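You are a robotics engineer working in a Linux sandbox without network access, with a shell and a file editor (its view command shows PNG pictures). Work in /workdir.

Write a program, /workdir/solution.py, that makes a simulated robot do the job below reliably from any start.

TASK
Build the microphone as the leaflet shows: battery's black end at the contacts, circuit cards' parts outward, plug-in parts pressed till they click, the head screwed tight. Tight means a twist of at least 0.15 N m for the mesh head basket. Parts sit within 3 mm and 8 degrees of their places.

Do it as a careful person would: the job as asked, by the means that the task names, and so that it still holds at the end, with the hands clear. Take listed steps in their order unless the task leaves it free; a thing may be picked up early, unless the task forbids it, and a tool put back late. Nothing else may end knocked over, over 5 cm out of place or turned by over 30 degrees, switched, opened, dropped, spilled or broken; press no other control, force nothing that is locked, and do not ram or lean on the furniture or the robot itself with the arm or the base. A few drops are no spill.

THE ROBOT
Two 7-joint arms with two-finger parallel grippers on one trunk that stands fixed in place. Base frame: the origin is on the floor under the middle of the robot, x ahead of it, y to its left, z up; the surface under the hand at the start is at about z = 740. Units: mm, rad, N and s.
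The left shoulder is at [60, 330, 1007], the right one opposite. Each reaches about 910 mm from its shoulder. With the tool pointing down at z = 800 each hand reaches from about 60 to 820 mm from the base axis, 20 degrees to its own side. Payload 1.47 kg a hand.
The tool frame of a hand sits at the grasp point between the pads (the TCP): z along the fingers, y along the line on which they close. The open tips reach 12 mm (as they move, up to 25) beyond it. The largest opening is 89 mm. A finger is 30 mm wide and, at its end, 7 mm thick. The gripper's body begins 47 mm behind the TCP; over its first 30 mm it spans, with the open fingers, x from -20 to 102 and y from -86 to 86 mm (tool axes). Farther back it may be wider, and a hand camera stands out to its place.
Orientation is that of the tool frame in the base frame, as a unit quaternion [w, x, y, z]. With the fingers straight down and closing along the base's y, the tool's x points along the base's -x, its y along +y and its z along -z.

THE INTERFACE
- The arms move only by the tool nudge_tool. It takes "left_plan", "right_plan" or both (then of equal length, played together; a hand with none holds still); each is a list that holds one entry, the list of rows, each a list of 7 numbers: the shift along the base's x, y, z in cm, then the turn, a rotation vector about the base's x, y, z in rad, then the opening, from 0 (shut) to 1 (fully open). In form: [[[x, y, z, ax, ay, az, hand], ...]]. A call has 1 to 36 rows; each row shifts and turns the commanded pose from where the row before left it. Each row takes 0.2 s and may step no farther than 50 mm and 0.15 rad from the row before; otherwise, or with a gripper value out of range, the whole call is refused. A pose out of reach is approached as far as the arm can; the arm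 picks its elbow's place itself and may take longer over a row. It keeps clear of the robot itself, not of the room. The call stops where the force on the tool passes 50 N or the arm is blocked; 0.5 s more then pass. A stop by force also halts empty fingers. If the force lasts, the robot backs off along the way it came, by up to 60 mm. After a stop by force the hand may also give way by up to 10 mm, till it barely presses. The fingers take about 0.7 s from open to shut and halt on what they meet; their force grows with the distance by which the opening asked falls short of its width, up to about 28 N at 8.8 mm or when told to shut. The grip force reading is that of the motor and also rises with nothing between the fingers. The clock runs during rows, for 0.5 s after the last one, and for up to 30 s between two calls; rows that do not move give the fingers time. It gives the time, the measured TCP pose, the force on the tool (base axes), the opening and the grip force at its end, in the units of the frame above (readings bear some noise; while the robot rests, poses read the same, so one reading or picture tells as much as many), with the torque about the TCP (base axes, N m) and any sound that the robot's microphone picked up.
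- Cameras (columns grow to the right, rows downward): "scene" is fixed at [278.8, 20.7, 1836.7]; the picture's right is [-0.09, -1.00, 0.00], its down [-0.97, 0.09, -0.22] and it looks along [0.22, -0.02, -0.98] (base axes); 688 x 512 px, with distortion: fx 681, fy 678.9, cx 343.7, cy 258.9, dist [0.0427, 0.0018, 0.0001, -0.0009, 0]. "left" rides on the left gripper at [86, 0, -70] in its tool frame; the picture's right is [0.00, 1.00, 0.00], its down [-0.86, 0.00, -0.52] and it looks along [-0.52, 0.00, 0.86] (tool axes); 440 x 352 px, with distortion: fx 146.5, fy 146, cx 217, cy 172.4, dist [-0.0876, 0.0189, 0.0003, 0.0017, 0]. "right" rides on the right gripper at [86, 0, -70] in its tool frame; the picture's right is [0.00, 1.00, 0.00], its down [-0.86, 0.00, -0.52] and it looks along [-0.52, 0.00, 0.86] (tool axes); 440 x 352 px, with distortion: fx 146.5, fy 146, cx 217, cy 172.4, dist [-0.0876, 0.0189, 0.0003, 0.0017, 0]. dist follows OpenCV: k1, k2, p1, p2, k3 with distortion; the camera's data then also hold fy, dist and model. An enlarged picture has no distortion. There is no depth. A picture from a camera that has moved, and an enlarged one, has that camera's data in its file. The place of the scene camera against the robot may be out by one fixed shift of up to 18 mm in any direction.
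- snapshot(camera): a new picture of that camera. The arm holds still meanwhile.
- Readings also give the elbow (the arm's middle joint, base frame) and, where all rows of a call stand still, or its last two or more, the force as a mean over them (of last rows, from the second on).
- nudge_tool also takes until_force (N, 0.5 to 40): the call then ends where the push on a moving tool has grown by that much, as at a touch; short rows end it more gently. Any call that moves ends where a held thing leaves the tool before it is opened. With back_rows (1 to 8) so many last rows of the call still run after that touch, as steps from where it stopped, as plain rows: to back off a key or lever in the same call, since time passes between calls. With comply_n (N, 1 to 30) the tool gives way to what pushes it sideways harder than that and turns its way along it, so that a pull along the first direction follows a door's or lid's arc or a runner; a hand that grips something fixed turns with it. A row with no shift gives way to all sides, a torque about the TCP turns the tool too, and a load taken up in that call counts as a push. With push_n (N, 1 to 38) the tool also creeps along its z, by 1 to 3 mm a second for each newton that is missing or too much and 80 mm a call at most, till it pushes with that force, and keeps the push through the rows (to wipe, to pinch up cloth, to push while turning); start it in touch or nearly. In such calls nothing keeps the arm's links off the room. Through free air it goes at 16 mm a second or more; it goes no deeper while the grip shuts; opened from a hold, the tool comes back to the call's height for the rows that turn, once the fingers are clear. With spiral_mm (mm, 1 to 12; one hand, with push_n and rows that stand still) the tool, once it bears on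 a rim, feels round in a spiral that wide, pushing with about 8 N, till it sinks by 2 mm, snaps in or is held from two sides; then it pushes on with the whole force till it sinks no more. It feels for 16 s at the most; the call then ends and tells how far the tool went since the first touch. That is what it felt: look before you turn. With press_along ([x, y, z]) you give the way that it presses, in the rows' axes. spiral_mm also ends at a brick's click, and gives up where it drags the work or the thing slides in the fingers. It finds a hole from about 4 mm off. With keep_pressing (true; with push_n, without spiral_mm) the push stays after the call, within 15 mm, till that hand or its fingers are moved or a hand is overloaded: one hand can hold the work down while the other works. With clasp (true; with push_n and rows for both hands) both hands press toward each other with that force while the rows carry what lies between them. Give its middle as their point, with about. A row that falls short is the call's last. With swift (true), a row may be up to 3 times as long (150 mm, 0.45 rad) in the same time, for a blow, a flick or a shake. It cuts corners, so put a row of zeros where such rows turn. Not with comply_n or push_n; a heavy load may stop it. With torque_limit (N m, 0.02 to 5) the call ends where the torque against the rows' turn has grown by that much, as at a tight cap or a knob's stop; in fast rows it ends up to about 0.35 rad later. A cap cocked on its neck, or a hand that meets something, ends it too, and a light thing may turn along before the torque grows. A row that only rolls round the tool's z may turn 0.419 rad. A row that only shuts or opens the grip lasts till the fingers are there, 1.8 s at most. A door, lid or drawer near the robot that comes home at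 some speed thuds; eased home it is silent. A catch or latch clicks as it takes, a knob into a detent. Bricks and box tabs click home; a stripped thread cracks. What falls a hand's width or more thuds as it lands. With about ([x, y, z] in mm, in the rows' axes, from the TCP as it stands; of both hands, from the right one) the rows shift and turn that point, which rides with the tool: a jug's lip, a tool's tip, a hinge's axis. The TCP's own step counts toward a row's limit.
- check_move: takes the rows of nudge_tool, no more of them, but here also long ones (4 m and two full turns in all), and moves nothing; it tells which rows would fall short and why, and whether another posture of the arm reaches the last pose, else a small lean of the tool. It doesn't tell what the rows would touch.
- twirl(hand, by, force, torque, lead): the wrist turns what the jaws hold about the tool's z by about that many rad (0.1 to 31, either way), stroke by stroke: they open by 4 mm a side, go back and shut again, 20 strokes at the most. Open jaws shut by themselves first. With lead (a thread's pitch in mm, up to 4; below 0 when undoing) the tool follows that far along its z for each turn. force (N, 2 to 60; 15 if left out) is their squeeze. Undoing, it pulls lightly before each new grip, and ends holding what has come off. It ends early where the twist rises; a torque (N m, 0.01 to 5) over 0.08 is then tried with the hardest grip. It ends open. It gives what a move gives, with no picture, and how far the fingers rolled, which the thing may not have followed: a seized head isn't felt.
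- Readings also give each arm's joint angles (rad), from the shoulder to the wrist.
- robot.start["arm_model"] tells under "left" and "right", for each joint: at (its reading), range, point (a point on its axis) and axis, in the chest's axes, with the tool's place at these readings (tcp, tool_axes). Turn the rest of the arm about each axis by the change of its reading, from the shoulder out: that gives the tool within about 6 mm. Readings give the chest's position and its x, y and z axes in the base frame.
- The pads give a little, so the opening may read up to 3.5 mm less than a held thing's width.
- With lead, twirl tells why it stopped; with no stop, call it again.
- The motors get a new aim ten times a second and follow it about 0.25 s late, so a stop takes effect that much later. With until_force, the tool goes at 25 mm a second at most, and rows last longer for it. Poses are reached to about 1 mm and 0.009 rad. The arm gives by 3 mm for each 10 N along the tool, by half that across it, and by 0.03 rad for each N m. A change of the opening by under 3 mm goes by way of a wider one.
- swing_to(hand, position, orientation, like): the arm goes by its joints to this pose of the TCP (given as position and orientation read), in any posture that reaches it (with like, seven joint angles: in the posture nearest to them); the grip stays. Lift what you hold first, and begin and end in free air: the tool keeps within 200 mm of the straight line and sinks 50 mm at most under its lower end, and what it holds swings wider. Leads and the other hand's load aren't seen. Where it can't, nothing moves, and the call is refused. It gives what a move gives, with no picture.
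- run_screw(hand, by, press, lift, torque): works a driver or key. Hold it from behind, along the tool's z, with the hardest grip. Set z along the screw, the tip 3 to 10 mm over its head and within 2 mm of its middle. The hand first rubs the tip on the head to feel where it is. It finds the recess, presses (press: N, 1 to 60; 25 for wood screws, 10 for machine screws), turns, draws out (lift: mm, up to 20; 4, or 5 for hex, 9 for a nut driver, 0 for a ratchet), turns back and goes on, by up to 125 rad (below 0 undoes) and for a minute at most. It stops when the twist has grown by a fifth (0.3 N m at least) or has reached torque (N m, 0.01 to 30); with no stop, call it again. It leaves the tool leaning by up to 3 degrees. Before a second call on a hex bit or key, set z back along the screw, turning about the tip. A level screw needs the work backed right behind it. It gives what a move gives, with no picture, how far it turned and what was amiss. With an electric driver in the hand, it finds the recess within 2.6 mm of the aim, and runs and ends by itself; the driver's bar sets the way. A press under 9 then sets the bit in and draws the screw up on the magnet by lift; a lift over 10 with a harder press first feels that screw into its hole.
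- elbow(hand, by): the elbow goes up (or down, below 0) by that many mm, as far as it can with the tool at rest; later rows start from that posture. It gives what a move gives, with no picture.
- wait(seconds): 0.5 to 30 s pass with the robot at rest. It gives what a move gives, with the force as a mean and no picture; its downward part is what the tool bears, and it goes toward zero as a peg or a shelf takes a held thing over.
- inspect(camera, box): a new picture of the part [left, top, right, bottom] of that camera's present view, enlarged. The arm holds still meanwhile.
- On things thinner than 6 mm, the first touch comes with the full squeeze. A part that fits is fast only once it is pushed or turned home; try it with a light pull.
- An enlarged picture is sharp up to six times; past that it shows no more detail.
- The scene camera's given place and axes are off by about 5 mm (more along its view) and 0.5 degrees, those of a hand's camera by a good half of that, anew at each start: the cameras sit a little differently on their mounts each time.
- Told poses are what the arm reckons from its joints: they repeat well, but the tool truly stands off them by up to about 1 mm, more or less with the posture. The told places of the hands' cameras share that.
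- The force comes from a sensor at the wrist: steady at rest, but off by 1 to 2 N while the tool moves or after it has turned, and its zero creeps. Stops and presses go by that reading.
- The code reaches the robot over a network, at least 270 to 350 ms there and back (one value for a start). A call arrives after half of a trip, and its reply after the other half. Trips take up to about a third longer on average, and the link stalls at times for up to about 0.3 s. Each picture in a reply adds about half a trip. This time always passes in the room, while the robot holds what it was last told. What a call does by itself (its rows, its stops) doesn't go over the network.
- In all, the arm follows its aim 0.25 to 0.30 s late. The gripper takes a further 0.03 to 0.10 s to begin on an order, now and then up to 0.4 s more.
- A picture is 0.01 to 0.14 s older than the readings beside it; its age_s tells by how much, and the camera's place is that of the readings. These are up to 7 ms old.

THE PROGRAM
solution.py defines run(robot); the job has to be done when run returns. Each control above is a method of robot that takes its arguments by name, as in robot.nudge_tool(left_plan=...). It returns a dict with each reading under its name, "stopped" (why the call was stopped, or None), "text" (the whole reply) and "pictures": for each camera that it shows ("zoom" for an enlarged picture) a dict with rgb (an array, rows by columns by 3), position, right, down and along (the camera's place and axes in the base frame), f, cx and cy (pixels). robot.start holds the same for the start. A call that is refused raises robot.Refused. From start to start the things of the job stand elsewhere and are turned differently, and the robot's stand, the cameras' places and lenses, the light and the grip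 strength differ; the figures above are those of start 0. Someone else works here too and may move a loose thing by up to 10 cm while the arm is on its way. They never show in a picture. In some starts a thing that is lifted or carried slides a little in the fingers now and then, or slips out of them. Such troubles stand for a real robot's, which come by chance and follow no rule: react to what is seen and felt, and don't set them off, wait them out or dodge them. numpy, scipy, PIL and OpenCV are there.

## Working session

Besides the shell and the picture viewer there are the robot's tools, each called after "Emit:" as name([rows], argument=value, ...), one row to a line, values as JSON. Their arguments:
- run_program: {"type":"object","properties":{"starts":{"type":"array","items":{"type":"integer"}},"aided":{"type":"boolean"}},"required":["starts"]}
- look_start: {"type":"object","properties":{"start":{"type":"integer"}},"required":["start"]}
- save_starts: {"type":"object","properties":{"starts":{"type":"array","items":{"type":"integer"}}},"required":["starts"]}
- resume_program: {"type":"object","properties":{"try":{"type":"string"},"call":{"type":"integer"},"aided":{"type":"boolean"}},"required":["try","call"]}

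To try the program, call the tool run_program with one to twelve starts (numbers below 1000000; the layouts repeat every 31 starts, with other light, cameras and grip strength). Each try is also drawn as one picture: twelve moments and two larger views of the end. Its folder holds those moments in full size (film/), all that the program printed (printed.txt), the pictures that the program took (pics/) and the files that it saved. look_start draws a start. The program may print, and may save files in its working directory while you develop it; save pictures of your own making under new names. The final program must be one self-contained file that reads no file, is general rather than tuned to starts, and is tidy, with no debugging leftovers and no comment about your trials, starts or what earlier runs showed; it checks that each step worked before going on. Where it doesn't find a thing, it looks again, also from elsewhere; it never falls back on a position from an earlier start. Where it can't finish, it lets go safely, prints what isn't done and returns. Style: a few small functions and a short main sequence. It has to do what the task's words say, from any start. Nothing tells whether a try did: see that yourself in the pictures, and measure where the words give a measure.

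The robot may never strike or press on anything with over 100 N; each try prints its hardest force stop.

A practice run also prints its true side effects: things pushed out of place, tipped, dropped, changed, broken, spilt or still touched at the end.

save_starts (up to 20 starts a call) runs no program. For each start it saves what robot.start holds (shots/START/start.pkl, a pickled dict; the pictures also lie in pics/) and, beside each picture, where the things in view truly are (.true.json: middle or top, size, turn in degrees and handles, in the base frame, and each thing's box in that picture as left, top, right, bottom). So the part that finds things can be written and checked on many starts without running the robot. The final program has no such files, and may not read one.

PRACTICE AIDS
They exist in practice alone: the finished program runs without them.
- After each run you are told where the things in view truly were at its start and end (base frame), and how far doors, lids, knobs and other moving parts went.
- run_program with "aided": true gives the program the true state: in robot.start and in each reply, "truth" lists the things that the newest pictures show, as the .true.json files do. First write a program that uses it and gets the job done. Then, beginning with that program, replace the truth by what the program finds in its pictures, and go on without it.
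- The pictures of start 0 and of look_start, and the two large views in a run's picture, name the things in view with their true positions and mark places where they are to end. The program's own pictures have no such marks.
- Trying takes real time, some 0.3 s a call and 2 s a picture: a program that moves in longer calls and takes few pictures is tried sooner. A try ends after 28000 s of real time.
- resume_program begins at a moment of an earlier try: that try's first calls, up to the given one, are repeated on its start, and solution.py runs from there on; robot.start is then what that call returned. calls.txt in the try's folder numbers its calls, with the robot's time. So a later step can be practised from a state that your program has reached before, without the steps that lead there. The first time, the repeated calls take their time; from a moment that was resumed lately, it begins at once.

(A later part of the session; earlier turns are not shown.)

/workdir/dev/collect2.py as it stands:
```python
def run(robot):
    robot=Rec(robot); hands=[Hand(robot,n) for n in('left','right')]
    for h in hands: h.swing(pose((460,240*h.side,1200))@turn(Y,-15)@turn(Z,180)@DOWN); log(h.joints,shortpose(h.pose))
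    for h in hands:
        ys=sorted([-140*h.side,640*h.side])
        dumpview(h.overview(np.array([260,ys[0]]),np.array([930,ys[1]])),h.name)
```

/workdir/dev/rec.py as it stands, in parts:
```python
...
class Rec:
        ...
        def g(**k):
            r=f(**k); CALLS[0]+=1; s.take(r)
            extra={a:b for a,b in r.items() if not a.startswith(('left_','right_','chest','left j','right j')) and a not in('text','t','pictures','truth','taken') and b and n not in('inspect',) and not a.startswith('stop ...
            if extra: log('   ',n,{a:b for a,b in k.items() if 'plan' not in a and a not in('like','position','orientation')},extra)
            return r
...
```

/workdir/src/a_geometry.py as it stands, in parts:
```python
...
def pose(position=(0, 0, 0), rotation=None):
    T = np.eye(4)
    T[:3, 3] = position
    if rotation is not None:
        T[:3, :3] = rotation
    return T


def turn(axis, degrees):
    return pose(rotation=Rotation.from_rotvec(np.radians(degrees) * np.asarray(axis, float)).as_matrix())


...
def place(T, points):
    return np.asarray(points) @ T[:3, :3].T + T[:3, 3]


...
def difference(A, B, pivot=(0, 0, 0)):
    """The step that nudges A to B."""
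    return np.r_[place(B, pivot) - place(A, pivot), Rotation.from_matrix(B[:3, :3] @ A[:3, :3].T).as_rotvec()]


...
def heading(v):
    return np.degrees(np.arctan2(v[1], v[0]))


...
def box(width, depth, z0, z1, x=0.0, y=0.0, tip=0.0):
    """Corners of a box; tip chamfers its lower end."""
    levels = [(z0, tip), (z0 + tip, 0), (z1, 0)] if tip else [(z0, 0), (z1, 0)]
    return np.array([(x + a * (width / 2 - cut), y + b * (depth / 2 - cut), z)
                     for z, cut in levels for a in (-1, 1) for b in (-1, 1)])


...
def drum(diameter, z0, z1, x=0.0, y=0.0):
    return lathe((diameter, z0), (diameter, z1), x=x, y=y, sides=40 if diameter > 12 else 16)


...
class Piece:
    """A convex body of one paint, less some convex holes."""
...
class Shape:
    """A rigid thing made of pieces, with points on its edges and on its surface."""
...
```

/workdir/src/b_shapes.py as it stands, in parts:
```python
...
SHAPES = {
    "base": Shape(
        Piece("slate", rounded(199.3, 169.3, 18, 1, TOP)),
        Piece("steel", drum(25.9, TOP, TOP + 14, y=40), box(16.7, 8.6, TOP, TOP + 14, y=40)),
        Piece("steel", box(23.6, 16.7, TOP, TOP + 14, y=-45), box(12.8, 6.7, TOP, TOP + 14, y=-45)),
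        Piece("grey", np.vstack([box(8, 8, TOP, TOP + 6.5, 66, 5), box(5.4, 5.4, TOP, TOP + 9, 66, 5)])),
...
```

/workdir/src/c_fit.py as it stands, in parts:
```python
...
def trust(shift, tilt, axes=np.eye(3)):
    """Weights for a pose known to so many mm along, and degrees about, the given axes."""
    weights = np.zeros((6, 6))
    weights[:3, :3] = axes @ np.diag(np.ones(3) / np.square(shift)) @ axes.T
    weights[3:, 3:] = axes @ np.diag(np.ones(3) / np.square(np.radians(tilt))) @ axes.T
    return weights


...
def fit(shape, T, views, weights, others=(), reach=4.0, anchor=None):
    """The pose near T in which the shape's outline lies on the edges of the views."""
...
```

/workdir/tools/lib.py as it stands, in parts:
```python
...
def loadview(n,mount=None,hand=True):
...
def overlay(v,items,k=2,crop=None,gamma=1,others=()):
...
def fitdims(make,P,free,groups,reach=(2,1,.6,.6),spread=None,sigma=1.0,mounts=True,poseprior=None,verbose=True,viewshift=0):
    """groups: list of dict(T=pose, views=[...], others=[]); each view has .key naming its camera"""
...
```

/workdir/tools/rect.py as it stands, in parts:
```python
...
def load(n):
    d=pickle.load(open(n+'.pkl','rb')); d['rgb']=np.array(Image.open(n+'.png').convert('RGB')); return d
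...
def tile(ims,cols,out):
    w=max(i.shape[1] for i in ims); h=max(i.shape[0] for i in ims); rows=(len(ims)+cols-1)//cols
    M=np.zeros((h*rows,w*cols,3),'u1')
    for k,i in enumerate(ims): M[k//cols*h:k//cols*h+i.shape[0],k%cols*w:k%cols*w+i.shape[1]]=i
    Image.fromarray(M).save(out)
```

Emit:
run_program(starts=[64,65,67,68,69,71,72,73,74,75,76,79], aided=true)

```text
start 64: the program ran to its end; ended at 28 s after 36 calls; force stops 0; side effects: none; picture: runs/012_start64/film.png
truly, at the start (base frame, mm): microphone desk base middle [626.0, -28.0, 768.0], turned 73.0 degrees; rubber damping ring middle [390.0, 306.0, 747.0], turned 131.0 degrees; preamp circuit card middle [681.0, 250.0, 780.0], turned -90.0 degrees; preamp circuit card middle [681.0, 325.0, 780.0], turned -90.0 degrees; microphone body tube middle [616.0, 272.0, 785.0], turned 17.0 degrees; brass trim ring middle [585.0, -195.0, 765.0], turned -90.0 degrees; nine volt battery middle [490.0, 186.0, 758.0], turned 173.0 degrees; microphone frame middle [843.0, 216.0, 762.0], turned -82.0 degrees; capsule deck middle [631.0, 348.0, 758.0], turned 85.0 degrees; capsule saddle middle [483.0, 393.0, 761.0], turned 7.0 degrees; microphone capsule middle [481.0, 15.0, 754.0], turned -68.0 degrees; mesh head basket middle [784.0, -201.0, 766.0], turned -95.0 degrees; battery cover middle [729.0, 359.0, 760.0], turned -14.0 degrees; gain knob middle [773.0, -110.0, 749.0], turned 88.0 degrees; mute button cap middle [556.0, -350.0, 756.0], turned -142.0 degrees; pop filter middle [645.0, -330.0, 850.0], turned -90.0 degrees
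truly, at the end (base frame, mm): microphone desk base middle [626.0, -28.0, 768.0], turned 73.0 degrees; rubber damping ring middle [390.0, 306.0, 747.0], turned 131.0 degrees; preamp circuit card middle [681.0, 250.0, 780.0], turned -90.0 degrees; preamp circuit card middle [681.0, 325.0, 780.0], turned -90.0 degrees; microphone body tube middle [616.0, 272.0, 785.0], turned 17.0 degrees; brass trim ring middle [585.0, -195.0, 765.0], turned -90.0 degrees; nine volt battery middle [490.0, 186.0, 758.0], turned 173.0 degrees; microphone frame middle [843.0, 216.0, 762.0], turned -82.0 degrees; capsule deck middle [631.0, 348.0, 758.0], turned 85.0 degrees; capsule saddle middle [483.0, 393.0, 761.0], turned 7.0 degrees; microphone capsule middle [481.0, 15.0, 754.0], turned -68.0 degrees; mesh head basket middle [784.0, -201.0, 766.0], turned -95.0 degrees; battery cover middle [729.0, 359.0, 760.0], turned -14.0 degrees; gain knob middle [773.0, -110.0, 749.0], turned 88.0 degrees; mute button cap middle [556.0, -350.0, 756.0], turned -142.0 degrees; pop filter middle [645.0, -330.0, 850.0], turned -90.0 degrees

start 65: the program ran to its end; ended at 27 s after 36 calls; force stops 0; side effects: none; picture: runs/012_start65/film.png
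truly, at the start (base frame, mm): microphone desk base middle [664.0, -19.0, 768.0], turned -70.0 degrees; rubber damping ring middle [457.0, 103.0, 753.0], turned 122.0 degrees; preamp circuit card middle [731.0, 250.0, 780.0], turned -90.0 degrees; preamp circuit card middle [731.0, 325.0, 780.0], turned -90.0 degrees; microphone body tube middle [441.0, 312.0, 776.0], turned 70.0 degrees; brass trim ring middle [635.0, -195.0, 765.0], turned -90.0 degrees; nine volt battery middle [623.0, 296.0, 758.0], turned -65.0 degrees; microphone frame middle [659.0, 220.0, 805.0], turned -53.0 degrees; capsule deck middle [671.0, 481.0, 749.0], turned -122.0 degrees; capsule saddle middle [768.0, 133.0, 761.0], turned 11.0 degrees; microphone capsule middle [757.0, 212.0, 754.0], turned -98.0 degrees; mesh head basket middle [493.0, -32.0, 785.0], turned 5.0 degrees; battery cover middle [500.0, 220.0, 760.0], turned 45.0 degrees; gain knob middle [493.0, -163.0, 758.0], turned -175.0 degrees; mute button cap middle [512.0, -292.0, 756.0], turned 122.0 degrees; pop filter middle [695.0, -330.0, 850.0], turned -90.0 degrees
truly, at the end (base frame, mm): microphone desk base middle [664.0, -19.0, 768.0], turned -70.0 degrees; rubber damping ring middle [457.0, 103.0, 753.0], turned 122.0 degrees; preamp circuit card middle [731.0, 250.0, 780.0], turned -90.0 degrees; preamp circuit card middle [731.0, 325.0, 780.0], turned -90.0 degrees; microphone body tube middle [441.0, 312.0, 776.0], turned 70.0 degrees; brass trim ring middle [635.0, -195.0, 765.0], turned -90.0 degrees; nine volt battery middle [623.0, 296.0, 758.0], turned -65.0 degrees; microphone frame middle [659.0, 220.0, 805.0], turned -53.0 degrees; capsule deck middle [671.0, 481.0, 749.0], turned -122.0 degrees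; capsule saddle middle [768.0, 133.0, 761.0], turned 11.0 degrees; microphone capsule middle [757.0, 212.0, 754.0], turned -98.0 degrees; mesh head basket middle [493.0, -32.0, 785.0], turned 5.0 degrees; battery cover middle [500.0, 220.0, 760.0], turned 45.0 degrees; gain knob middle [493.0, -163.0, 758.0], turned -175.0 degrees; mute button cap middle [512.0, -292.0, 756.0], turned 122.0 degrees; pop filter middle [695.0, -330.0, 850.0], turned -90.0 degrees

start 67: the program ran to its end; ended at 30 s after 36 calls; force stops 0; side effects: none; picture: runs/012_start67/film.png
truly, at the start (base frame, mm): microphone desk base middle [728.0, -162.0, 768.0], turned 176.0 degrees; rubber damping ring middle [454.0, -69.0, 753.0], turned -174.0 degrees; preamp circuit card middle [731.0, 150.0, 780.0], turned -90.0 degrees; preamp circuit card middle [731.0, 225.0, 780.0], turned -90.0 degrees; microphone body tube middle [474.0, 22.0, 785.0], turned 107.0 degrees; brass trim ring middle [635.0, -295.0, 765.0], turned -90.0 degrees; nine volt battery middle [488.0, 194.0, 758.0], turned 69.0 degrees; microphone frame middle [859.0, -36.0, 770.0], turned 91.0 degrees; capsule deck middle [868.0, 198.0, 749.0], turned 70.0 degrees; capsule saddle middle [627.0, -39.0, 761.0], turned -154.0 degrees; microphone capsule middle [705.0, -21.0, 754.0], turned -80.0 degrees; mesh head basket middle [574.0, -185.0, 785.0], turned -180.0 degrees; battery cover middle [482.0, 265.0, 760.0], turned -92.0 degrees; gain knob middle [447.0, 134.0, 749.0], turned 8.0 degrees; mute button cap middle [578.0, -378.0, 756.0], turned 127.0 degrees; pop filter middle [695.0, -430.0, 850.0], turned -90.0 degrees
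truly, at the end (base frame, mm): microphone desk base middle [728.0, -162.0, 768.0], turned 176.0 degrees; rubber damping ring middle [454.0, -69.0, 753.0], turned -174.0 degrees; preamp circuit card middle [731.0, 150.0, 780.0], turned -90.0 degrees; preamp circuit card middle [731.0, 225.0, 780.0], turned -90.0 degrees; microphone body tube middle [474.0, 22.0, 785.0], turned 107.0 degrees; brass trim ring middle [635.0, -295.0, 765.0], turned -90.0 degrees; nine volt battery middle [488.0, 194.0, 758.0], turned 69.0 degrees; microphone frame middle [859.0, -36.0, 770.0], turned 91.0 degrees; capsule deck middle [868.0, 198.0, 749.0], turned 70.0 degrees; capsule saddle middle [627.0, -39.0, 761.0], turned -154.0 degrees; microphone capsule middle [705.0, -21.0, 754.0], turned -80.0 degrees; mesh head basket middle [574.0, -185.0, 785.0], turned -180.0 degrees; battery cover middle [482.0, 265.0, 760.0], turned -92.0 degrees; gain knob middle [447.0, 134.0, 749.0], turned 8.0 degrees; mute button cap middle [578.0, -378.0, 756.0], turned 127.0 degrees; pop filter middle [695.0, -430.0, 850.0], turned -90.0 degrees

start 68: the program ran to its end; ended at 27 s after 36 calls; force stops 0; side effects: none; picture: runs/012_start68/film.png
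truly, at the start (base frame, mm): microphone desk base middle [457.0, -74.0, 768.0], turned 25.0 degrees; rubber damping ring middle [331.0, 246.0, 756.0], turned 167.0 degrees; preamp circuit card middle [581.0, 200.0, 780.0], turned -90.0 degrees; preamp circuit card middle [581.0, 275.0, 780.0], turned -90.0 degrees; microphone body tube middle [383.0, 352.0, 785.0], turned 155.0 degrees; brass trim ring middle [485.0, -245.0, 765.0], turned -90.0 degrees; nine volt battery middle [339.0, 174.0, 758.0], turned -136.0 degrees; microphone frame middle [543.0, 211.0, 768.0], turned 12.0 degrees; capsule deck middle [495.0, 275.0, 758.0], turned -157.0 degrees; capsule saddle middle [330.0, 106.0, 761.0], turned 38.0 degrees; microphone capsule middle [472.0, 362.0, 754.0], turned -59.0 degrees; mesh head basket middle [642.0, -401.0, 785.0], turned 135.0 degrees; battery cover middle [656.0, 180.0, 757.0], turned -13.0 degrees; gain knob middle [639.0, -159.0, 758.0], turned -147.0 degrees; mute button cap middle [483.0, 78.0, 756.0], turned -125.0 degrees; pop filter middle [545.0, -380.0, 850.0], turned -90.0 degrees
truly, at the end (base frame, mm): microphone desk base middle [457.0, -74.0, 768.0], turned 25.0 degrees; rubber damping ring middle [331.0, 246.0, 756.0], turned 167.0 degrees; preamp circuit card middle [581.0, 200.0, 780.0], turned -90.0 degrees; preamp circuit card middle [581.0, 275.0, 780.0], turned -90.0 degrees; microphone body tube middle [383.0, 352.0, 785.0], turned 155.0 degrees; brass trim ring middle [485.0, -245.0, 765.0], turned -90.0 degrees; nine volt battery middle [339.0, 174.0, 758.0], turned -136.0 degrees; microphone frame middle [543.0, 211.0, 768.0], turned 12.0 degrees; capsule deck middle [495.0, 275.0, 758.0], turned -157.0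 degrees; capsule saddle middle [330.0, 106.0, 761.0], turned 38.0 degrees; microphone capsule middle [472.0, 362.0, 754.0], turned -59.0 degrees; mesh head basket middle [642.0, -401.0, 785.0], turned 135.0 degrees; battery cover middle [656.0, 180.0, 757.0], turned -13.0 degrees; gain knob middle [639.0, -159.0, 758.0], turned -147.0 degrees; mute button cap middle [483.0, 78.0, 756.0], turned -125.0 degrees; pop filter middle [545.0, -380.0, 850.0], turned -90.0 degrees

start 69: the program ran to its end; ended at 27 s after 36 calls; force stops 0; side effects: none; picture: runs/012_start69/film.png
truly, at the start (base frame, mm): microphone desk base middle [705.0, -133.0, 768.0], turned 115.0 degrees; rubber damping ring middle [488.0, -21.0, 756.0], turned -31.0 degrees; preamp circuit card middle [731.0, 96.0, 780.0], turned -90.0 degrees; preamp circuit card middle [731.0, 171.0, 780.0], turned -90.0 degrees; microphone body tube middle [440.0, 194.0, 780.0], turned 122.0 degrees; brass trim ring middle [638.0, -350.0, 765.0], turned -90.0 degrees; nine volt battery middle [564.0, 33.0, 758.0], turned 46.0 degrees; microphone frame middle [525.0, -132.0, 805.0], turned 108.0 degrees; capsule deck middle [678.0, 154.0, 758.0], turned 74.0 degrees; capsule saddle middle [537.0, 120.0, 761.0], turned -101.0 degrees; microphone capsule middle [800.0, 155.0, 752.0], turned 131.0 degrees; mesh head basket middle [780.0, -320.0, 785.0], turned -63.0 degrees; battery cover middle [701.0, 281.0, 757.0], turned 116.0 degrees; gain knob middle [702.0, -361.0, 758.0], turned -138.0 degrees; mute button cap middle [517.0, -206.0, 756.0], turned -34.0 degrees; pop filter middle [698.0, -484.0, 850.0], turned -90.0 degrees
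truly, at the end (base frame, mm): microphone desk base middle [705.0, -133.0, 768.0], turned 115.0 degrees; rubber damping ring middle [488.0, -21.0, 756.0], turned -31.0 degrees; preamp circuit card middle [731.0, 96.0, 780.0], turned -90.0 degrees; preamp circuit card middle [731.0, 171.0, 780.0], turned -90.0 degrees; microphone body tube middle [440.0, 194.0, 780.0], turned 122.0 degrees; brass trim ring middle [638.0, -350.0, 765.0], turned -90.0 degrees; nine volt battery middle [564.0, 33.0, 758.0], turned 46.0 degrees; microphone frame middle [525.0, -132.0, 805.0], turned 108.0 degrees; capsule deck middle [678.0, 154.0, 758.0], turned 74.0 degrees; capsule saddle middle [537.0, 120.0, 761.0], turned -101.0 degrees; microphone capsule middle [800.0, 155.0, 752.0], turned 131.0 degrees; mesh head basket middle [780.0, -320.0, 785.0], turned -63.0 degrees; battery cover middle [701.0, 281.0, 757.0], turned 116.0 degrees; gain knob middle [702.0, -361.0, 758.0], turned -138.0 degrees; mute button cap middle [517.0, -206.0, 756.0], turned -34.0 degrees; pop filter middle [698.0, -484.0, 850.0], turned -90.0 degrees

start 71: the program ran to its end; ended at 25 s after 36 calls; force stops 0; side effects: none; picture: runs/012_start71/film.png
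truly, at the start (base frame, mm): microphone desk base middle [707.0, -55.0, 768.0], turned -180.0 degrees; rubber damping ring middle [496.0, -246.0, 756.0], turned -175.0 degrees; preamp circuit card middle [740.0, 163.0, 780.0], turned -91.0 degrees; preamp circuit card middle [742.0, 238.0, 780.0], turned -91.0 degrees; microphone body tube middle [830.0, 184.0, 776.0], turned -12.0 degrees; brass trim ring middle [635.0, -280.0, 765.0], turned -91.0 degrees; nine volt battery middle [475.0, 167.0, 758.0], turned 87.0 degrees; microphone frame middle [510.0, 275.0, 805.0], turned 46.0 degrees; capsule deck middle [653.0, 155.0, 758.0], turned 94.0 degrees; capsule saddle middle [439.0, 203.0, 746.0], turned -119.0 degrees; microphone capsule middle [765.0, 309.0, 754.0], turned 55.0 degrees; mesh head basket middle [778.0, -455.0, 785.0], turned 54.0 degrees; battery cover middle [557.0, 66.0, 760.0], turned 32.0 degrees; gain knob middle [672.0, 90.0, 758.0], turned -16.0 degrees; mute button cap middle [532.0, -115.0, 756.0], turned 128.0 degrees; pop filter middle [692.0, -416.0, 850.0], turned -91.0 degrees
truly, at the end (base frame, mm): microphone desk base middle [707.0, -55.0, 768.0], turned -180.0 degrees; rubber damping ring middle [496.0, -246.0, 756.0], turned -175.0 degrees; preamp circuit card middle [740.0, 163.0, 780.0], turned -91.0 degrees; preamp circuit card middle [742.0, 238.0, 780.0], turned -91.0 degrees; microphone body tube middle [830.0, 184.0, 776.0], turned -12.0 degrees; brass trim ring middle [635.0, -280.0, 765.0], turned -91.0 degrees; nine volt battery middle [475.0, 167.0, 758.0], turned 87.0 degrees; microphone frame middle [510.0, 275.0, 805.0], turned 46.0 degrees; capsule deck middle [653.0, 155.0, 758.0], turned 94.0 degrees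; capsule saddle middle [439.0, 203.0, 746.0], turned -119.0 degrees; microphone capsule middle [765.0, 309.0, 754.0], turned 55.0 degrees; mesh head basket middle [778.0, -455.0, 785.0], turned 54.0 degrees; battery cover middle [557.0, 66.0, 760.0], turned 32.0 degrees; gain knob middle [672.0, 90.0, 758.0], turned -16.0 degrees; mute button cap middle [532.0, -115.0, 756.0], turned 128.0 degrees; pop filter middle [692.0, -416.0, 850.0], turned -91.0 degrees

start 72: the program ran to its end; ended at 29 s after 36 calls; force stops 0; side effects: none; picture: runs/012_start72/film.png
truly, at the start (base frame, mm): microphone desk base middle [593.0, 1.0, 768.0], turned -88.0 degrees; rubber damping ring middle [442.0, -13.0, 756.0], turned 9.0 degrees; preamp circuit card middle [665.0, 264.0, 780.0], turned -88.0 degrees; preamp circuit card middle [662.0, 338.0, 780.0], turned -88.0 degrees; microphone body tube middle [756.0, 330.0, 776.0], turned -126.0 degrees; brass trim ring middle [584.0, -184.0, 765.0], turned -88.0 degrees; nine volt battery middle [593.0, 162.0, 758.0], turned 135.0 degrees; microphone frame middle [389.0, 133.0, 796.0], turned -95.0 degrees; capsule deck middle [462.0, 416.0, 758.0], turned 169.0 degrees; capsule saddle middle [474.0, 117.0, 761.0], turned 150.0 degrees; microphone capsule middle [564.0, 356.0, 761.0], turned 86.0 degrees; mesh head basket middle [709.0, -344.0, 785.0], turned -49.0 degrees; battery cover middle [538.0, 298.0, 760.0], turned 106.0 degrees; gain knob middle [528.0, -164.0, 758.0], turned 117.0 degrees; mute button cap middle [768.0, -253.0, 749.0], turned -82.0 degrees; pop filter middle [649.0, -317.0, 850.0], turned -88.0 degrees
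truly, at the end (base frame, mm): microphone desk base middle [593.0, 1.0, 768.0], turned -88.0 degrees; rubber damping ring middle [442.0, -13.0, 756.0], turned 9.0 degrees; preamp circuit card middle [665.0, 264.0, 780.0], turned -88.0 degrees; preamp circuit card middle [662.0, 338.0, 780.0], turned -88.0 degrees; microphone body tube middle [756.0, 330.0, 776.0], turned -126.0 degrees; brass trim ring middle [584.0, -184.0, 765.0], turned -88.0 degrees; nine volt battery middle [593.0, 162.0, 758.0], turned 135.0 degrees; microphone frame middle [389.0, 133.0, 796.0], turned -95.0 degrees; capsule deck middle [462.0, 416.0, 758.0], turned 169.0 degrees; capsule saddle middle [474.0, 117.0, 761.0], turned 150.0 degrees; microphone capsule middle [564.0, 356.0, 761.0], turned 86.0 degrees; mesh head basket middle [709.0, -344.0, 785.0], turned -49.0 degrees; battery cover middle [538.0, 298.0, 760.0], turned 106.0 degrees; gain knob middle [528.0, -164.0, 758.0], turned 117.0 degrees; mute button cap middle [768.0, -253.0, 749.0], turned -82.0 degrees; pop filter middle [649.0, -317.0, 850.0], turned -88.0 degrees

start 73: the program ran to its end; ended at 27 s after 36 calls; force stops 0; side effects: none; picture: runs/012_start73/film.png
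truly, at the start (base frame, mm): microphone desk base middle [644.0, -161.0, 768.0], turned -90.0 degrees; rubber damping ring middle [445.0, -224.0, 752.0], turned 56.0 degrees; preamp circuit card middle [727.0, 98.0, 780.0], turned -90.0 degrees; preamp circuit card middle [728.0, 173.0, 780.0], turned -90.0 degrees; microphone body tube middle [830.0, -210.0, 764.0], turned -82.0 degrees; brass trim ring middle [628.0, -346.0, 765.0], turned -90.0 degrees; nine volt battery middle [669.0, 134.0, 758.0], turned 132.0 degrees; microphone frame middle [654.0, 99.0, 772.0], turned -132.0 degrees; capsule deck middle [509.0, 136.0, 758.0], turned 156.0 degrees; capsule saddle middle [484.0, 229.0, 761.0], turned 159.0 degrees; microphone capsule middle [786.0, 74.0, 754.0], turned 145.0 degrees; mesh head basket middle [543.0, -314.0, 785.0], turned 167.0 degrees; battery cover middle [551.0, 256.0, 760.0], turned -59.0 degrees; gain knob middle [491.0, -160.0, 758.0], turned 97.0 degrees; mute button cap middle [566.0, -399.0, 756.0], turned -21.0 degrees; pop filter middle [687.0, -482.0, 850.0], turned -90.0 degrees
truly, at the end (base frame, mm): microphone desk base middle [644.0, -161.0, 768.0], turned -90.0 degrees; rubber damping ring middle [445.0, -224.0, 752.0], turned 56.0 degrees; preamp circuit card middle [727.0, 98.0, 780.0], turned -90.0 degrees; preamp circuit card middle [728.0, 173.0, 780.0], turned -90.0 degrees; microphone body tube middle [830.0, -210.0, 764.0], turned -82.0 degrees; brass trim ring middle [628.0, -346.0, 765.0], turned -90.0 degrees; nine volt battery middle [669.0, 134.0, 758.0], turned 132.0 degrees; microphone frame middle [654.0, 99.0, 772.0], turned -132.0 degrees; capsule deck middle [509.0, 136.0, 758.0], turned 156.0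 degrees; capsule saddle middle [484.0, 229.0, 761.0], turned 159.0 degrees; microphone capsule middle [786.0, 74.0, 754.0], turned 145.0 degrees; mesh head basket middle [543.0, -314.0, 785.0], turned 167.0 degrees; battery cover middle [551.0, 256.0, 760.0], turned -59.0 degrees; gain knob middle [491.0, -160.0, 758.0], turned 97.0 degrees; mute button cap middle [566.0, -399.0, 756.0], turned -21.0 degrees; pop filter middle [687.0, -482.0, 850.0], turned -90.0 degrees

start 74: the program ran to its end; ended at 29 s after 36 calls; force stops 0; side effects: none; picture: runs/012_start74/film.png
truly, at the start (base frame, mm): microphone desk base middle [600.0, -10.0, 768.0], turned -90.0 degrees; rubber damping ring middle [755.0, 231.0, 753.0], turned 62.0 degrees; preamp circuit card middle [681.0, 250.0, 780.0], turned -90.0 degrees; preamp circuit card middle [681.0, 325.0, 780.0], turned -90.0 degrees; microphone body tube middle [797.0, 81.0, 763.0], turned 94.0 degrees; brass trim ring middle [585.0, -195.0, 765.0], turned -90.0 degrees; nine volt battery middle [385.0, 251.0, 749.0], turned -177.0 degrees; microphone frame middle [461.0, 309.0, 805.0], turned -162.0 degrees; capsule deck middle [643.0, 387.0, 758.0], turned -73.0 degrees; capsule saddle middle [623.0, 298.0, 761.0], turned -135.0 degrees; microphone capsule middle [525.0, 385.0, 754.0], turned -123.0 degrees; mesh head basket middle [444.0, -278.0, 785.0], turned -79.0 degrees; battery cover middle [497.0, 152.0, 760.0], turned -122.0 degrees; gain knob middle [467.0, 25.0, 758.0], turned -49.0 degrees; mute button cap middle [739.0, -298.0, 756.0], turned 163.0 degrees; pop filter middle [645.0, -330.0, 850.0], turned -90.0 degrees
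truly, at the end (base frame, mm): microphone desk base middle [600.0, -10.0, 768.0], turned -90.0 degrees; rubber damping ring middle [755.0, 231.0, 753.0], turned 62.0 degrees; preamp circuit card middle [681.0, 250.0, 780.0], turned -90.0 degrees; preamp circuit card middle [681.0, 325.0, 780.0], turned -90.0 degrees; microphone body tube middle [797.0, 81.0, 763.0], turned 94.0 degrees; brass trim ring middle [585.0, -195.0, 765.0], turned -90.0 degrees; nine volt battery middle [385.0, 251.0, 749.0], turned -177.0 degrees; microphone frame middle [461.0, 309.0, 805.0], turned -162.0 degrees; capsule deck middle [643.0, 387.0, 758.0], turned -73.0 degrees; capsule saddle middle [623.0, 298.0, 761.0], turned -135.0 degrees; microphone capsule middle [525.0, 385.0, 754.0], turned -123.0 degrees; mesh head basket middle [444.0, -278.0, 785.0], turned -79.0 degrees; battery cover middle [497.0, 152.0, 760.0], turned -122.0 degrees; gain knob middle [467.0, 25.0, 758.0], turned -49.0 degrees; mute button cap middle [739.0, -298.0, 756.0], turned 163.0 degrees; pop filter middle [645.0, -330.0, 850.0], turned -90.0 degrees

start 75: the program ran to its end; ended at 25 s after 36 calls; force stops 0; side effects: none; picture: runs/012_start75/film.png
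truly, at the start (base frame, mm): microphone desk base middle [732.0, -149.0, 767.0], turned -178.0 degrees; rubber damping ring middle [482.0, -70.0, 756.0], turned -70.0 degrees; preamp circuit card middle [731.0, 100.0, 780.0], turned -90.0 degrees; preamp circuit card middle [731.0, 175.0, 780.0], turned -90.0 degrees; microphone body tube middle [839.0, 263.0, 763.0], turned -72.0 degrees; brass trim ring middle [635.0, -345.0, 765.0], turned -90.0 degrees; nine volt battery middle [555.0, 11.0, 758.0], turned -79.0 degrees; microphone frame middle [577.0, -211.0, 805.0], turned 135.0 degrees; capsule deck middle [704.0, 242.0, 758.0], turned 155.0 degrees; capsule saddle middle [585.0, 164.0, 761.0], turned 162.0 degrees; microphone capsule middle [461.0, -165.0, 752.0], turned 175.0 degrees; mesh head basket middle [676.0, -570.0, 785.0], turned 103.0 degrees; battery cover middle [568.0, 336.0, 751.0], turned 74.0 degrees; gain knob middle [515.0, -400.0, 758.0], turned 25.0 degrees; mute button cap middle [606.0, -31.0, 756.0], turned -7.0 degrees; pop filter middle [695.0, -480.0, 850.0], turned -90.0 degrees
truly, at the end (base frame, mm): microphone desk base middle [732.0, -149.0, 767.0], turned -178.0 degrees; rubber damping ring middle [482.0, -70.0, 756.0], turned -70.0 degrees; preamp circuit card middle [731.0, 100.0, 780.0], turned -90.0 degrees; preamp circuit card middle [731.0, 175.0, 780.0], turned -90.0 degrees; microphone body tube middle [839.0, 263.0, 763.0], turned -72.0 degrees; brass trim ring middle [635.0, -345.0, 765.0], turned -90.0 degrees; nine volt battery middle [555.0, 11.0, 758.0], turned -79.0 degrees; microphone frame middle [577.0, -211.0, 805.0], turned 135.0 degrees; capsule deck middle [704.0, 242.0, 758.0], turned 155.0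 degrees; capsule saddle middle [585.0, 164.0, 761.0], turned 162.0 degrees; microphone capsule middle [461.0, -165.0, 752.0], turned 175.0 degrees; mesh head basket middle [676.0, -570.0, 785.0], turned 103.0 degrees; battery cover middle [568.0, 336.0, 751.0], turned 74.0 degrees; gain knob middle [515.0, -400.0, 758.0], turned 25.0 degrees; mute button cap middle [606.0, -31.0, 756.0], turned -7.0 degrees; pop filter middle [695.0, -480.0, 850.0], turned -90.0 degrees

start 76: the program ran to its end; ended at 26 s after 36 calls; force stops 0; side effects: none; picture: runs/012_start76/film.png
truly, at the start (base frame, mm): microphone desk base middle [593.0, 80.0, 768.0], turned -94.0 degrees; rubber damping ring middle [540.0, -62.0, 756.0], turned -169.0 degrees; preamp circuit card middle [636.0, 313.0, 780.0], turned -91.0 degrees; preamp circuit card middle [638.0, 388.0, 780.0], turned -91.0 degrees; microphone body tube middle [463.0, 508.0, 780.0], turned 167.0 degrees; brass trim ring middle [531.0, -130.0, 765.0], turned -91.0 degrees; nine volt battery middle [466.0, 330.0, 758.0], turned 130.0 degrees; microphone frame middle [551.0, 230.0, 805.0], turned 28.0 degrees; capsule deck middle [608.0, 458.0, 758.0], turned 170.0 degrees; capsule saddle middle [696.0, 468.0, 761.0], turned -86.0 degrees; microphone capsule middle [555.0, 337.0, 754.0], turned -48.0 degrees; mesh head basket middle [740.0, -199.0, 765.0], turned 75.0 degrees; battery cover middle [361.0, 303.0, 758.0], turned -39.0 degrees; gain knob middle [408.0, 202.0, 758.0], turned -159.0 degrees; mute button cap middle [519.0, -285.0, 756.0], turned -37.0 degrees; pop filter middle [589.0, -266.0, 850.0], turned -91.0 degrees
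truly, at the end (base frame, mm): microphone desk base middle [593.0, 80.0, 768.0], turned -94.0 degrees; rubber damping ring middle [540.0, -62.0, 756.0], turned -169.0 degrees; preamp circuit card middle [636.0, 313.0, 780.0], turned -91.0 degrees; preamp circuit card middle [638.0, 388.0, 780.0], turned -91.0 degrees; microphone body tube middle [463.0, 508.0, 780.0], turned 167.0 degrees; brass trim ring middle [531.0, -130.0, 765.0], turned -91.0 degrees; nine volt battery middle [466.0, 330.0, 758.0], turned 130.0 degrees; microphone frame middle [551.0, 230.0, 805.0], turned 28.0 degrees; capsule deck middle [608.0, 458.0, 758.0], turned 170.0 degrees; capsule saddle middle [696.0, 468.0, 761.0], turned -86.0 degrees; microphone capsule middle [555.0, 337.0, 754.0], turned -48.0 degrees; mesh head basket middle [740.0, -199.0, 765.0], turned 75.0 degrees; battery cover middle [361.0, 303.0, 758.0], turned -39.0 degrees; gain knob middle [408.0, 202.0, 758.0], turned -159.0 degrees; mute button cap middle [519.0, -285.0, 756.0], turned -37.0 degrees; pop filter middle [589.0, -266.0, 850.0], turned -91.0 degrees

start 79: the program ran to its end; ended at 25 s after 36 calls; force stops 0; side effects: none; picture: runs/012_start79/film.png
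truly, at the start (base frame, mm): microphone desk base middle [487.0, -130.0, 768.0], turned -5.0 degrees; rubber damping ring middle [422.0, 203.0, 756.0], turned 41.0 degrees; preamp circuit card middle [681.0, 150.0, 780.0], turned -90.0 degrees; preamp circuit card middle [681.0, 225.0, 780.0], turned -90.0 degrees; microphone body tube middle [679.0, -142.0, 785.0], turned -6.0 degrees; brass trim ring middle [585.0, -295.0, 765.0], turned -90.0 degrees; nine volt battery middle [417.0, 125.0, 758.0], turned 26.0 degrees; microphone frame middle [719.0, 79.0, 805.0], turned -78.0 degrees; capsule deck middle [661.0, 311.0, 758.0], turned -76.0 degrees; capsule saddle middle [524.0, 331.0, 753.0], turned 5.0 degrees; microphone capsule middle [615.0, 220.0, 754.0], turned 145.0 degrees; mesh head basket middle [510.0, -397.0, 785.0], turned 20.0 degrees; battery cover middle [429.0, 11.0, 760.0], turned -127.0 degrees; gain knob middle [645.0, 36.0, 758.0], turned 103.0 degrees; mute button cap middle [770.0, -395.0, 749.0], turned 32.0 degrees; pop filter middle [645.0, -430.0, 850.0], turned -90.0 degrees
truly, at the end (base frame, mm): microphone desk base middle [487.0, -130.0, 768.0], turned -5.0 degrees; rubber damping ring middle [422.0, 203.0, 756.0], turned 41.0 degrees; preamp circuit card middle [681.0, 150.0, 780.0], turned -90.0 degrees; preamp circuit card middle [681.0, 225.0, 780.0], turned -90.0 degrees; microphone body tube middle [679.0, -142.0, 785.0], turned -6.0 degrees; brass trim ring middle [585.0, -295.0, 765.0], turned -90.0 degrees; nine volt battery middle [417.0, 125.0, 758.0], turned 26.0 degrees; microphone frame middle [719.0, 79.0, 805.0], turned -78.0 degrees; capsule deck middle [661.0, 311.0, 758.0], turned -76.0 degrees;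 capsule saddle middle [524.0, 331.0, 753.0], turned 5.0 degrees; microphone capsule middle [615.0, 220.0, 754.0], turned 145.0 degrees; mesh head basket middle [510.0, -397.0, 785.0], turned 20.0 degrees; battery cover middle [429.0, 11.0, 760.0], turned -127.0 degrees; gain knob middle [645.0, 36.0, 758.0], turned 103.0 degrees; mute button cap middle [770.0, -395.0, 749.0], turned 32.0 degrees; pop filter middle [645.0, -430.0, 850.0], turned -90.0 degrees
```

```bash
cd /workdir && python3 - <<'E'
exec(open('/workdir/tools/lib.py').read())
tile([cv2.resize(loadview(f'runs/012_start{s}/{h}').rgb,None,fx=.26,fy=.26,interpolation=cv2.INTER_AREA) for s in [64, 65, 67, 68, 69, 71, 72, 73, 74, 75, 76, 79] for h in('left','right')],6,'view/a.png')
E
```

```text
(no output)
```

View /workdir/view/a.png

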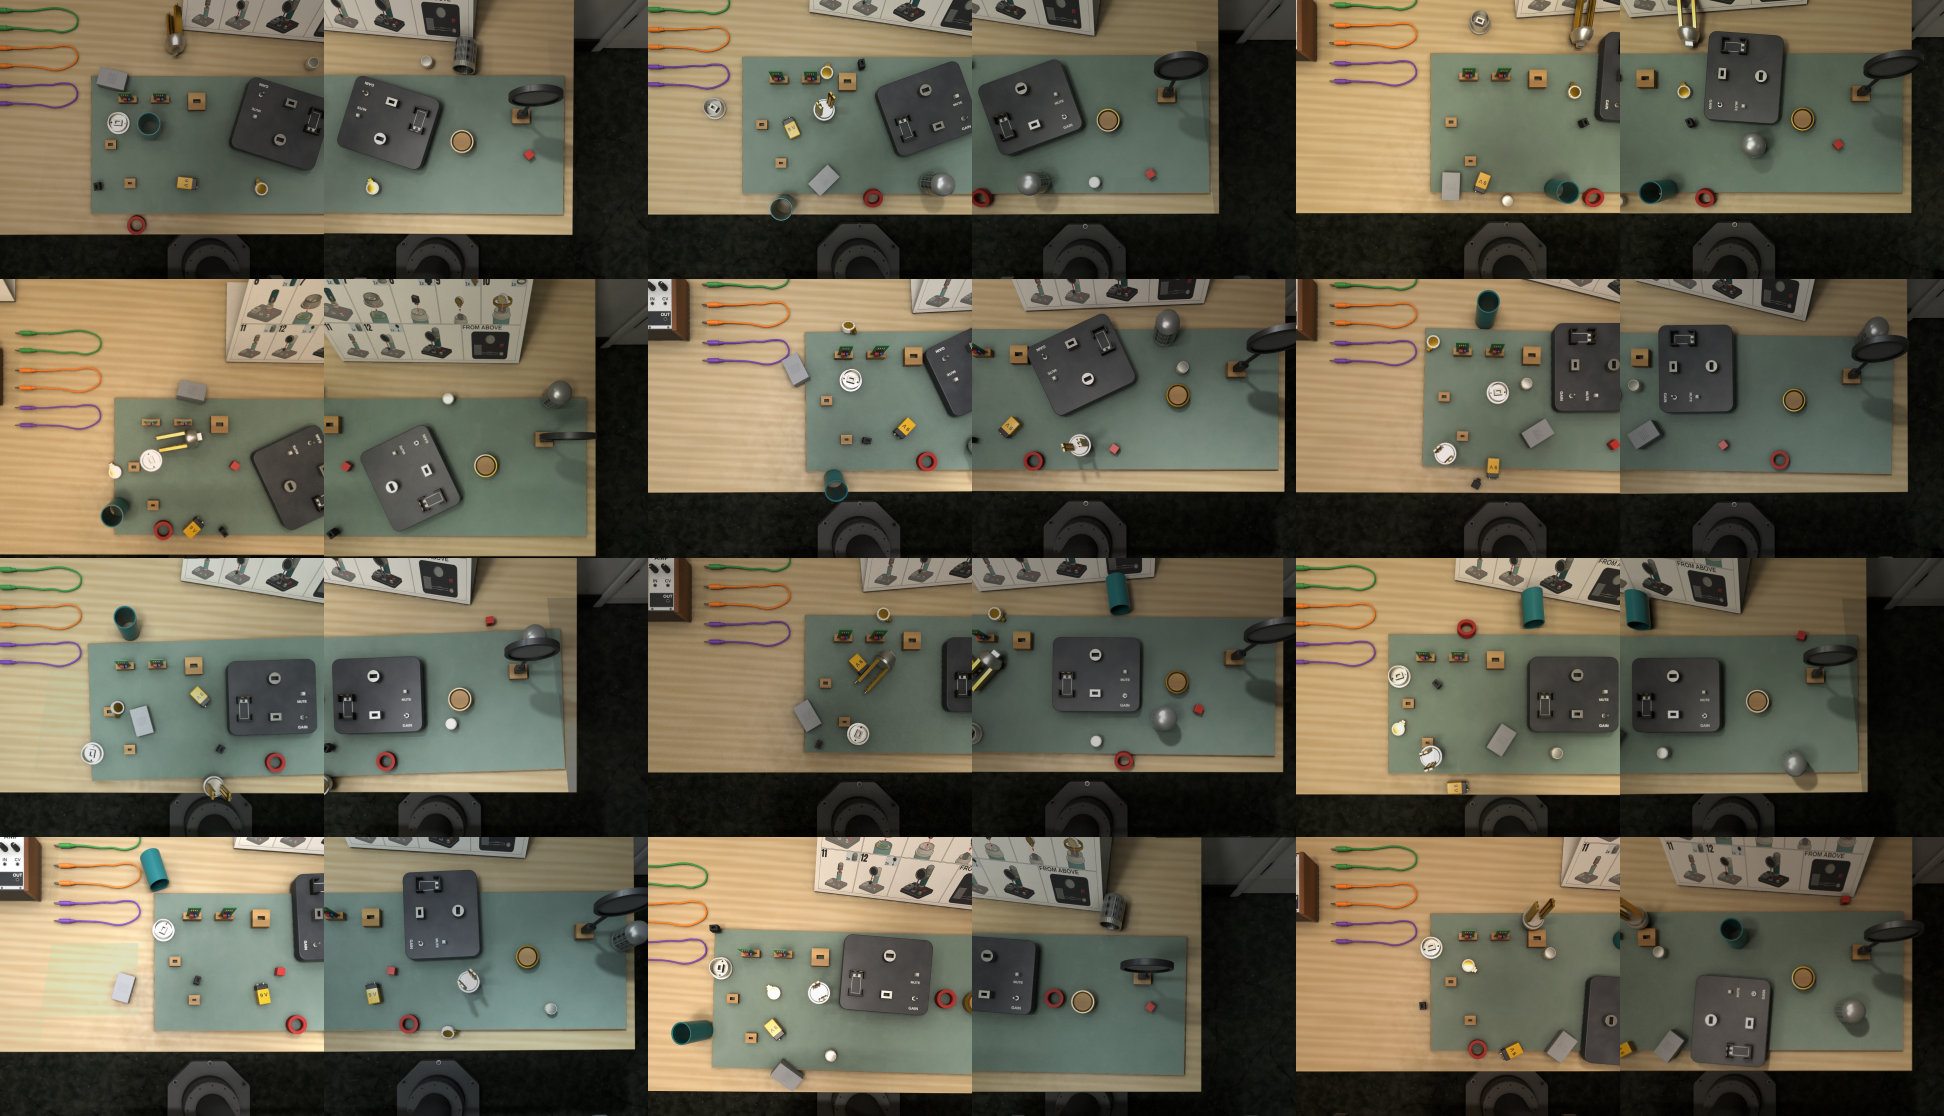

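```bash
cd /workdir && cat > tools/surv.py <<'E'
exec(open('/workdir/tools/lib.py').read())
import json
KINDS={'microphone desk base':'base','rubber damping ring':'rubber ring','preamp circuit card':'card','microphone body tube':'tube','brass trim ring':'brass ring','nine volt battery':'battery','microphone frame':'frame','capsule deck':'deck','capsule saddle':'saddle','microphone capsule':'capsule','mesh head basket':'basket','battery cover':'battery cover','gain knob':'gain knob','mute button cap':'mute cap','pop filter':'pop filter'}
RUNS=[f'runs/012_start{s}' for s in [64, 65, 67, 68, 69, 71, 72, 73, 74, 75, 76, 79]]
def truth(run):
    s=int(run.split('start')[1])%31
    return json.load(open(f'/workdir/shots/{s}/pics/000_scene.true.json'))['things']
def truepose(t):
    s=SHAPES[KINDS[t['name']]]
    T=pose(t['centre'])@turn(Z,t['yaw'])
    if t['tilt']>45: T=T@turn(X,90)
    return T@pose(-s.centre)
class Q(dict):
    __getattr__=dict.__getitem__
E
python3 - <<'E'
exec(open('/workdir/tools/surv.py').read())
# fit the mat and the holders
def mk(p):
    p=Q(p)
    return Shape(Piece('mat',box(p.W,p.D,-1,0,p.mx,p.my)),
        *[Piece("wood", box(p.cw, p.cd, 0, p.ch, x, 100), box(29, 3, 0, p.ch, x, 100)) for x in (-260, -335)],
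        Piece("wood", box(p.fw, p.fd, 0, p.fh, p.fx, p.fy), box(17, 9, 0, p.fh, p.fx, p.fy)),
        Piece("wood", box(p.sw, p.sd, 0, p.sh, p.sx, p.sy), box(11, 7, 0, p.sh, p.sx, p.sy)),
        Piece("wood", box(p.kw, p.kd, 0, p.kh, p.kx, p.ky), box(9, 5, 0, p.kh, p.kx, p.ky)),
        Piece("wood", drum(p.bd, 12, p.bh, 185, 5)), Piece("gold", drum(51.5, 12, 20, 185, 5),drum(44.6, 12, 20, 185, 5)),
        Piece("wood", box(p.pw, p.pd, 0, p.ph, 320, 65)))
P=dict(W=842,D=324,mx=0,my=0,cw=44,cd=18,ch=12,fw=42,fd=42,fh=13,fx=-175,fy=100,sw=28,sd=23,sh=9,sx=-375,sy=0,kw=28,kd=22,kh=7,kx=-330,ky=-90,bd=41,bh=19,pw=42,pd=36,ph=12)
G=[]
for r in RUNS:
    tt=truth(r); g=lambda n:[np.array(t['centre']) for t in tt if KINDS[t['name']]==n]
    far=max(g('card'),key=lambda c:c[1]); yaw=heading(g('pop filter')[0]-far)-heading(np.array([655,-35,0]))
    M=turn(Z,yaw); M[:3,3]=g('brass ring')[0]-place(M,[185,5,0]); M[2,3]=749
    for h in('left','right'):
        v=loadview(f'{r}/{h}'); v.key=None
        T=fit(mk(P),M,[v],trust(8,.7),reach=8); G.append(dict(T=T,views=[v],W=trust((3,3,3),.3),M=M))
        print(r[-2:],h,difference(M,T)[:3],end='; ')
P,_=fitdims(mk,P,list(P),G,reach=(4,2,1,1),mounts=False,sigma=2)
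tile([overlay(g['views'][0],[(mk(P),g['T'])],1.2)[250:1050,250:1300] for g in G[8:12]],2,'view/a.png')
E
```

```text
64 left [0.38 4.9  0.1 ]; 64 right [2.95 0.68 3.41]; 65 left [-4.47 -0.99  2.84]; 65 right [-0.7   5.32  3.68]; 67 left [1.84 2.65 1.44]; 67 right [ 1.72 -0.31  6.42]; 68 left [-2.58  2.17 -1.32]; 68 right [-1.89 -3.54  2.13]; 69 left [3.97 3.78 5.37]; 69 right [ 4.33  3.24 12.09]; 71 left [-1.33  3.78  1.64]; 71 right [-2.13  3.75 -1.69]; 72 left [-1.21 -1.93  0.51]; 72 right [ 2.85 -6.02  6.68]; 73 left [-1.61  2.01 -0.66]; 73 right [-1.05 -0.85  0.24]; 74 left [-2.97  1.1   8.25]; 74 right [-3.07  2.43 -0.86]; 75 left [-2.29  6.9  -1.6 ]; 75 right [-0.28  2.16  2.62]; 76 left [ 0.17 -1.35  7.17]; 76 right [ 1.17 -2.8   1.91]; 79 left [0.92 3.07 1.2 ]; 79 right [ 2.76 -1.83  3.55]; W=844.73 D=325.46 mx=0.12 my=-0.26 cw=41.69 cd=17.42 ch=13.49 fw=39.87 fd=39.77 fh=13.65 fx=-175.12 fy=99.38 sw=25.50 sd=21.61 sh=8.88 sx=-374.59 sy=-0.89 kw=25.71 kd=21.60 kh=8.68 kx=-329.63 ky=-90.61 bd=39.82 bh=18.28 pw=40.09 pd=34.01 ph=12.63
```

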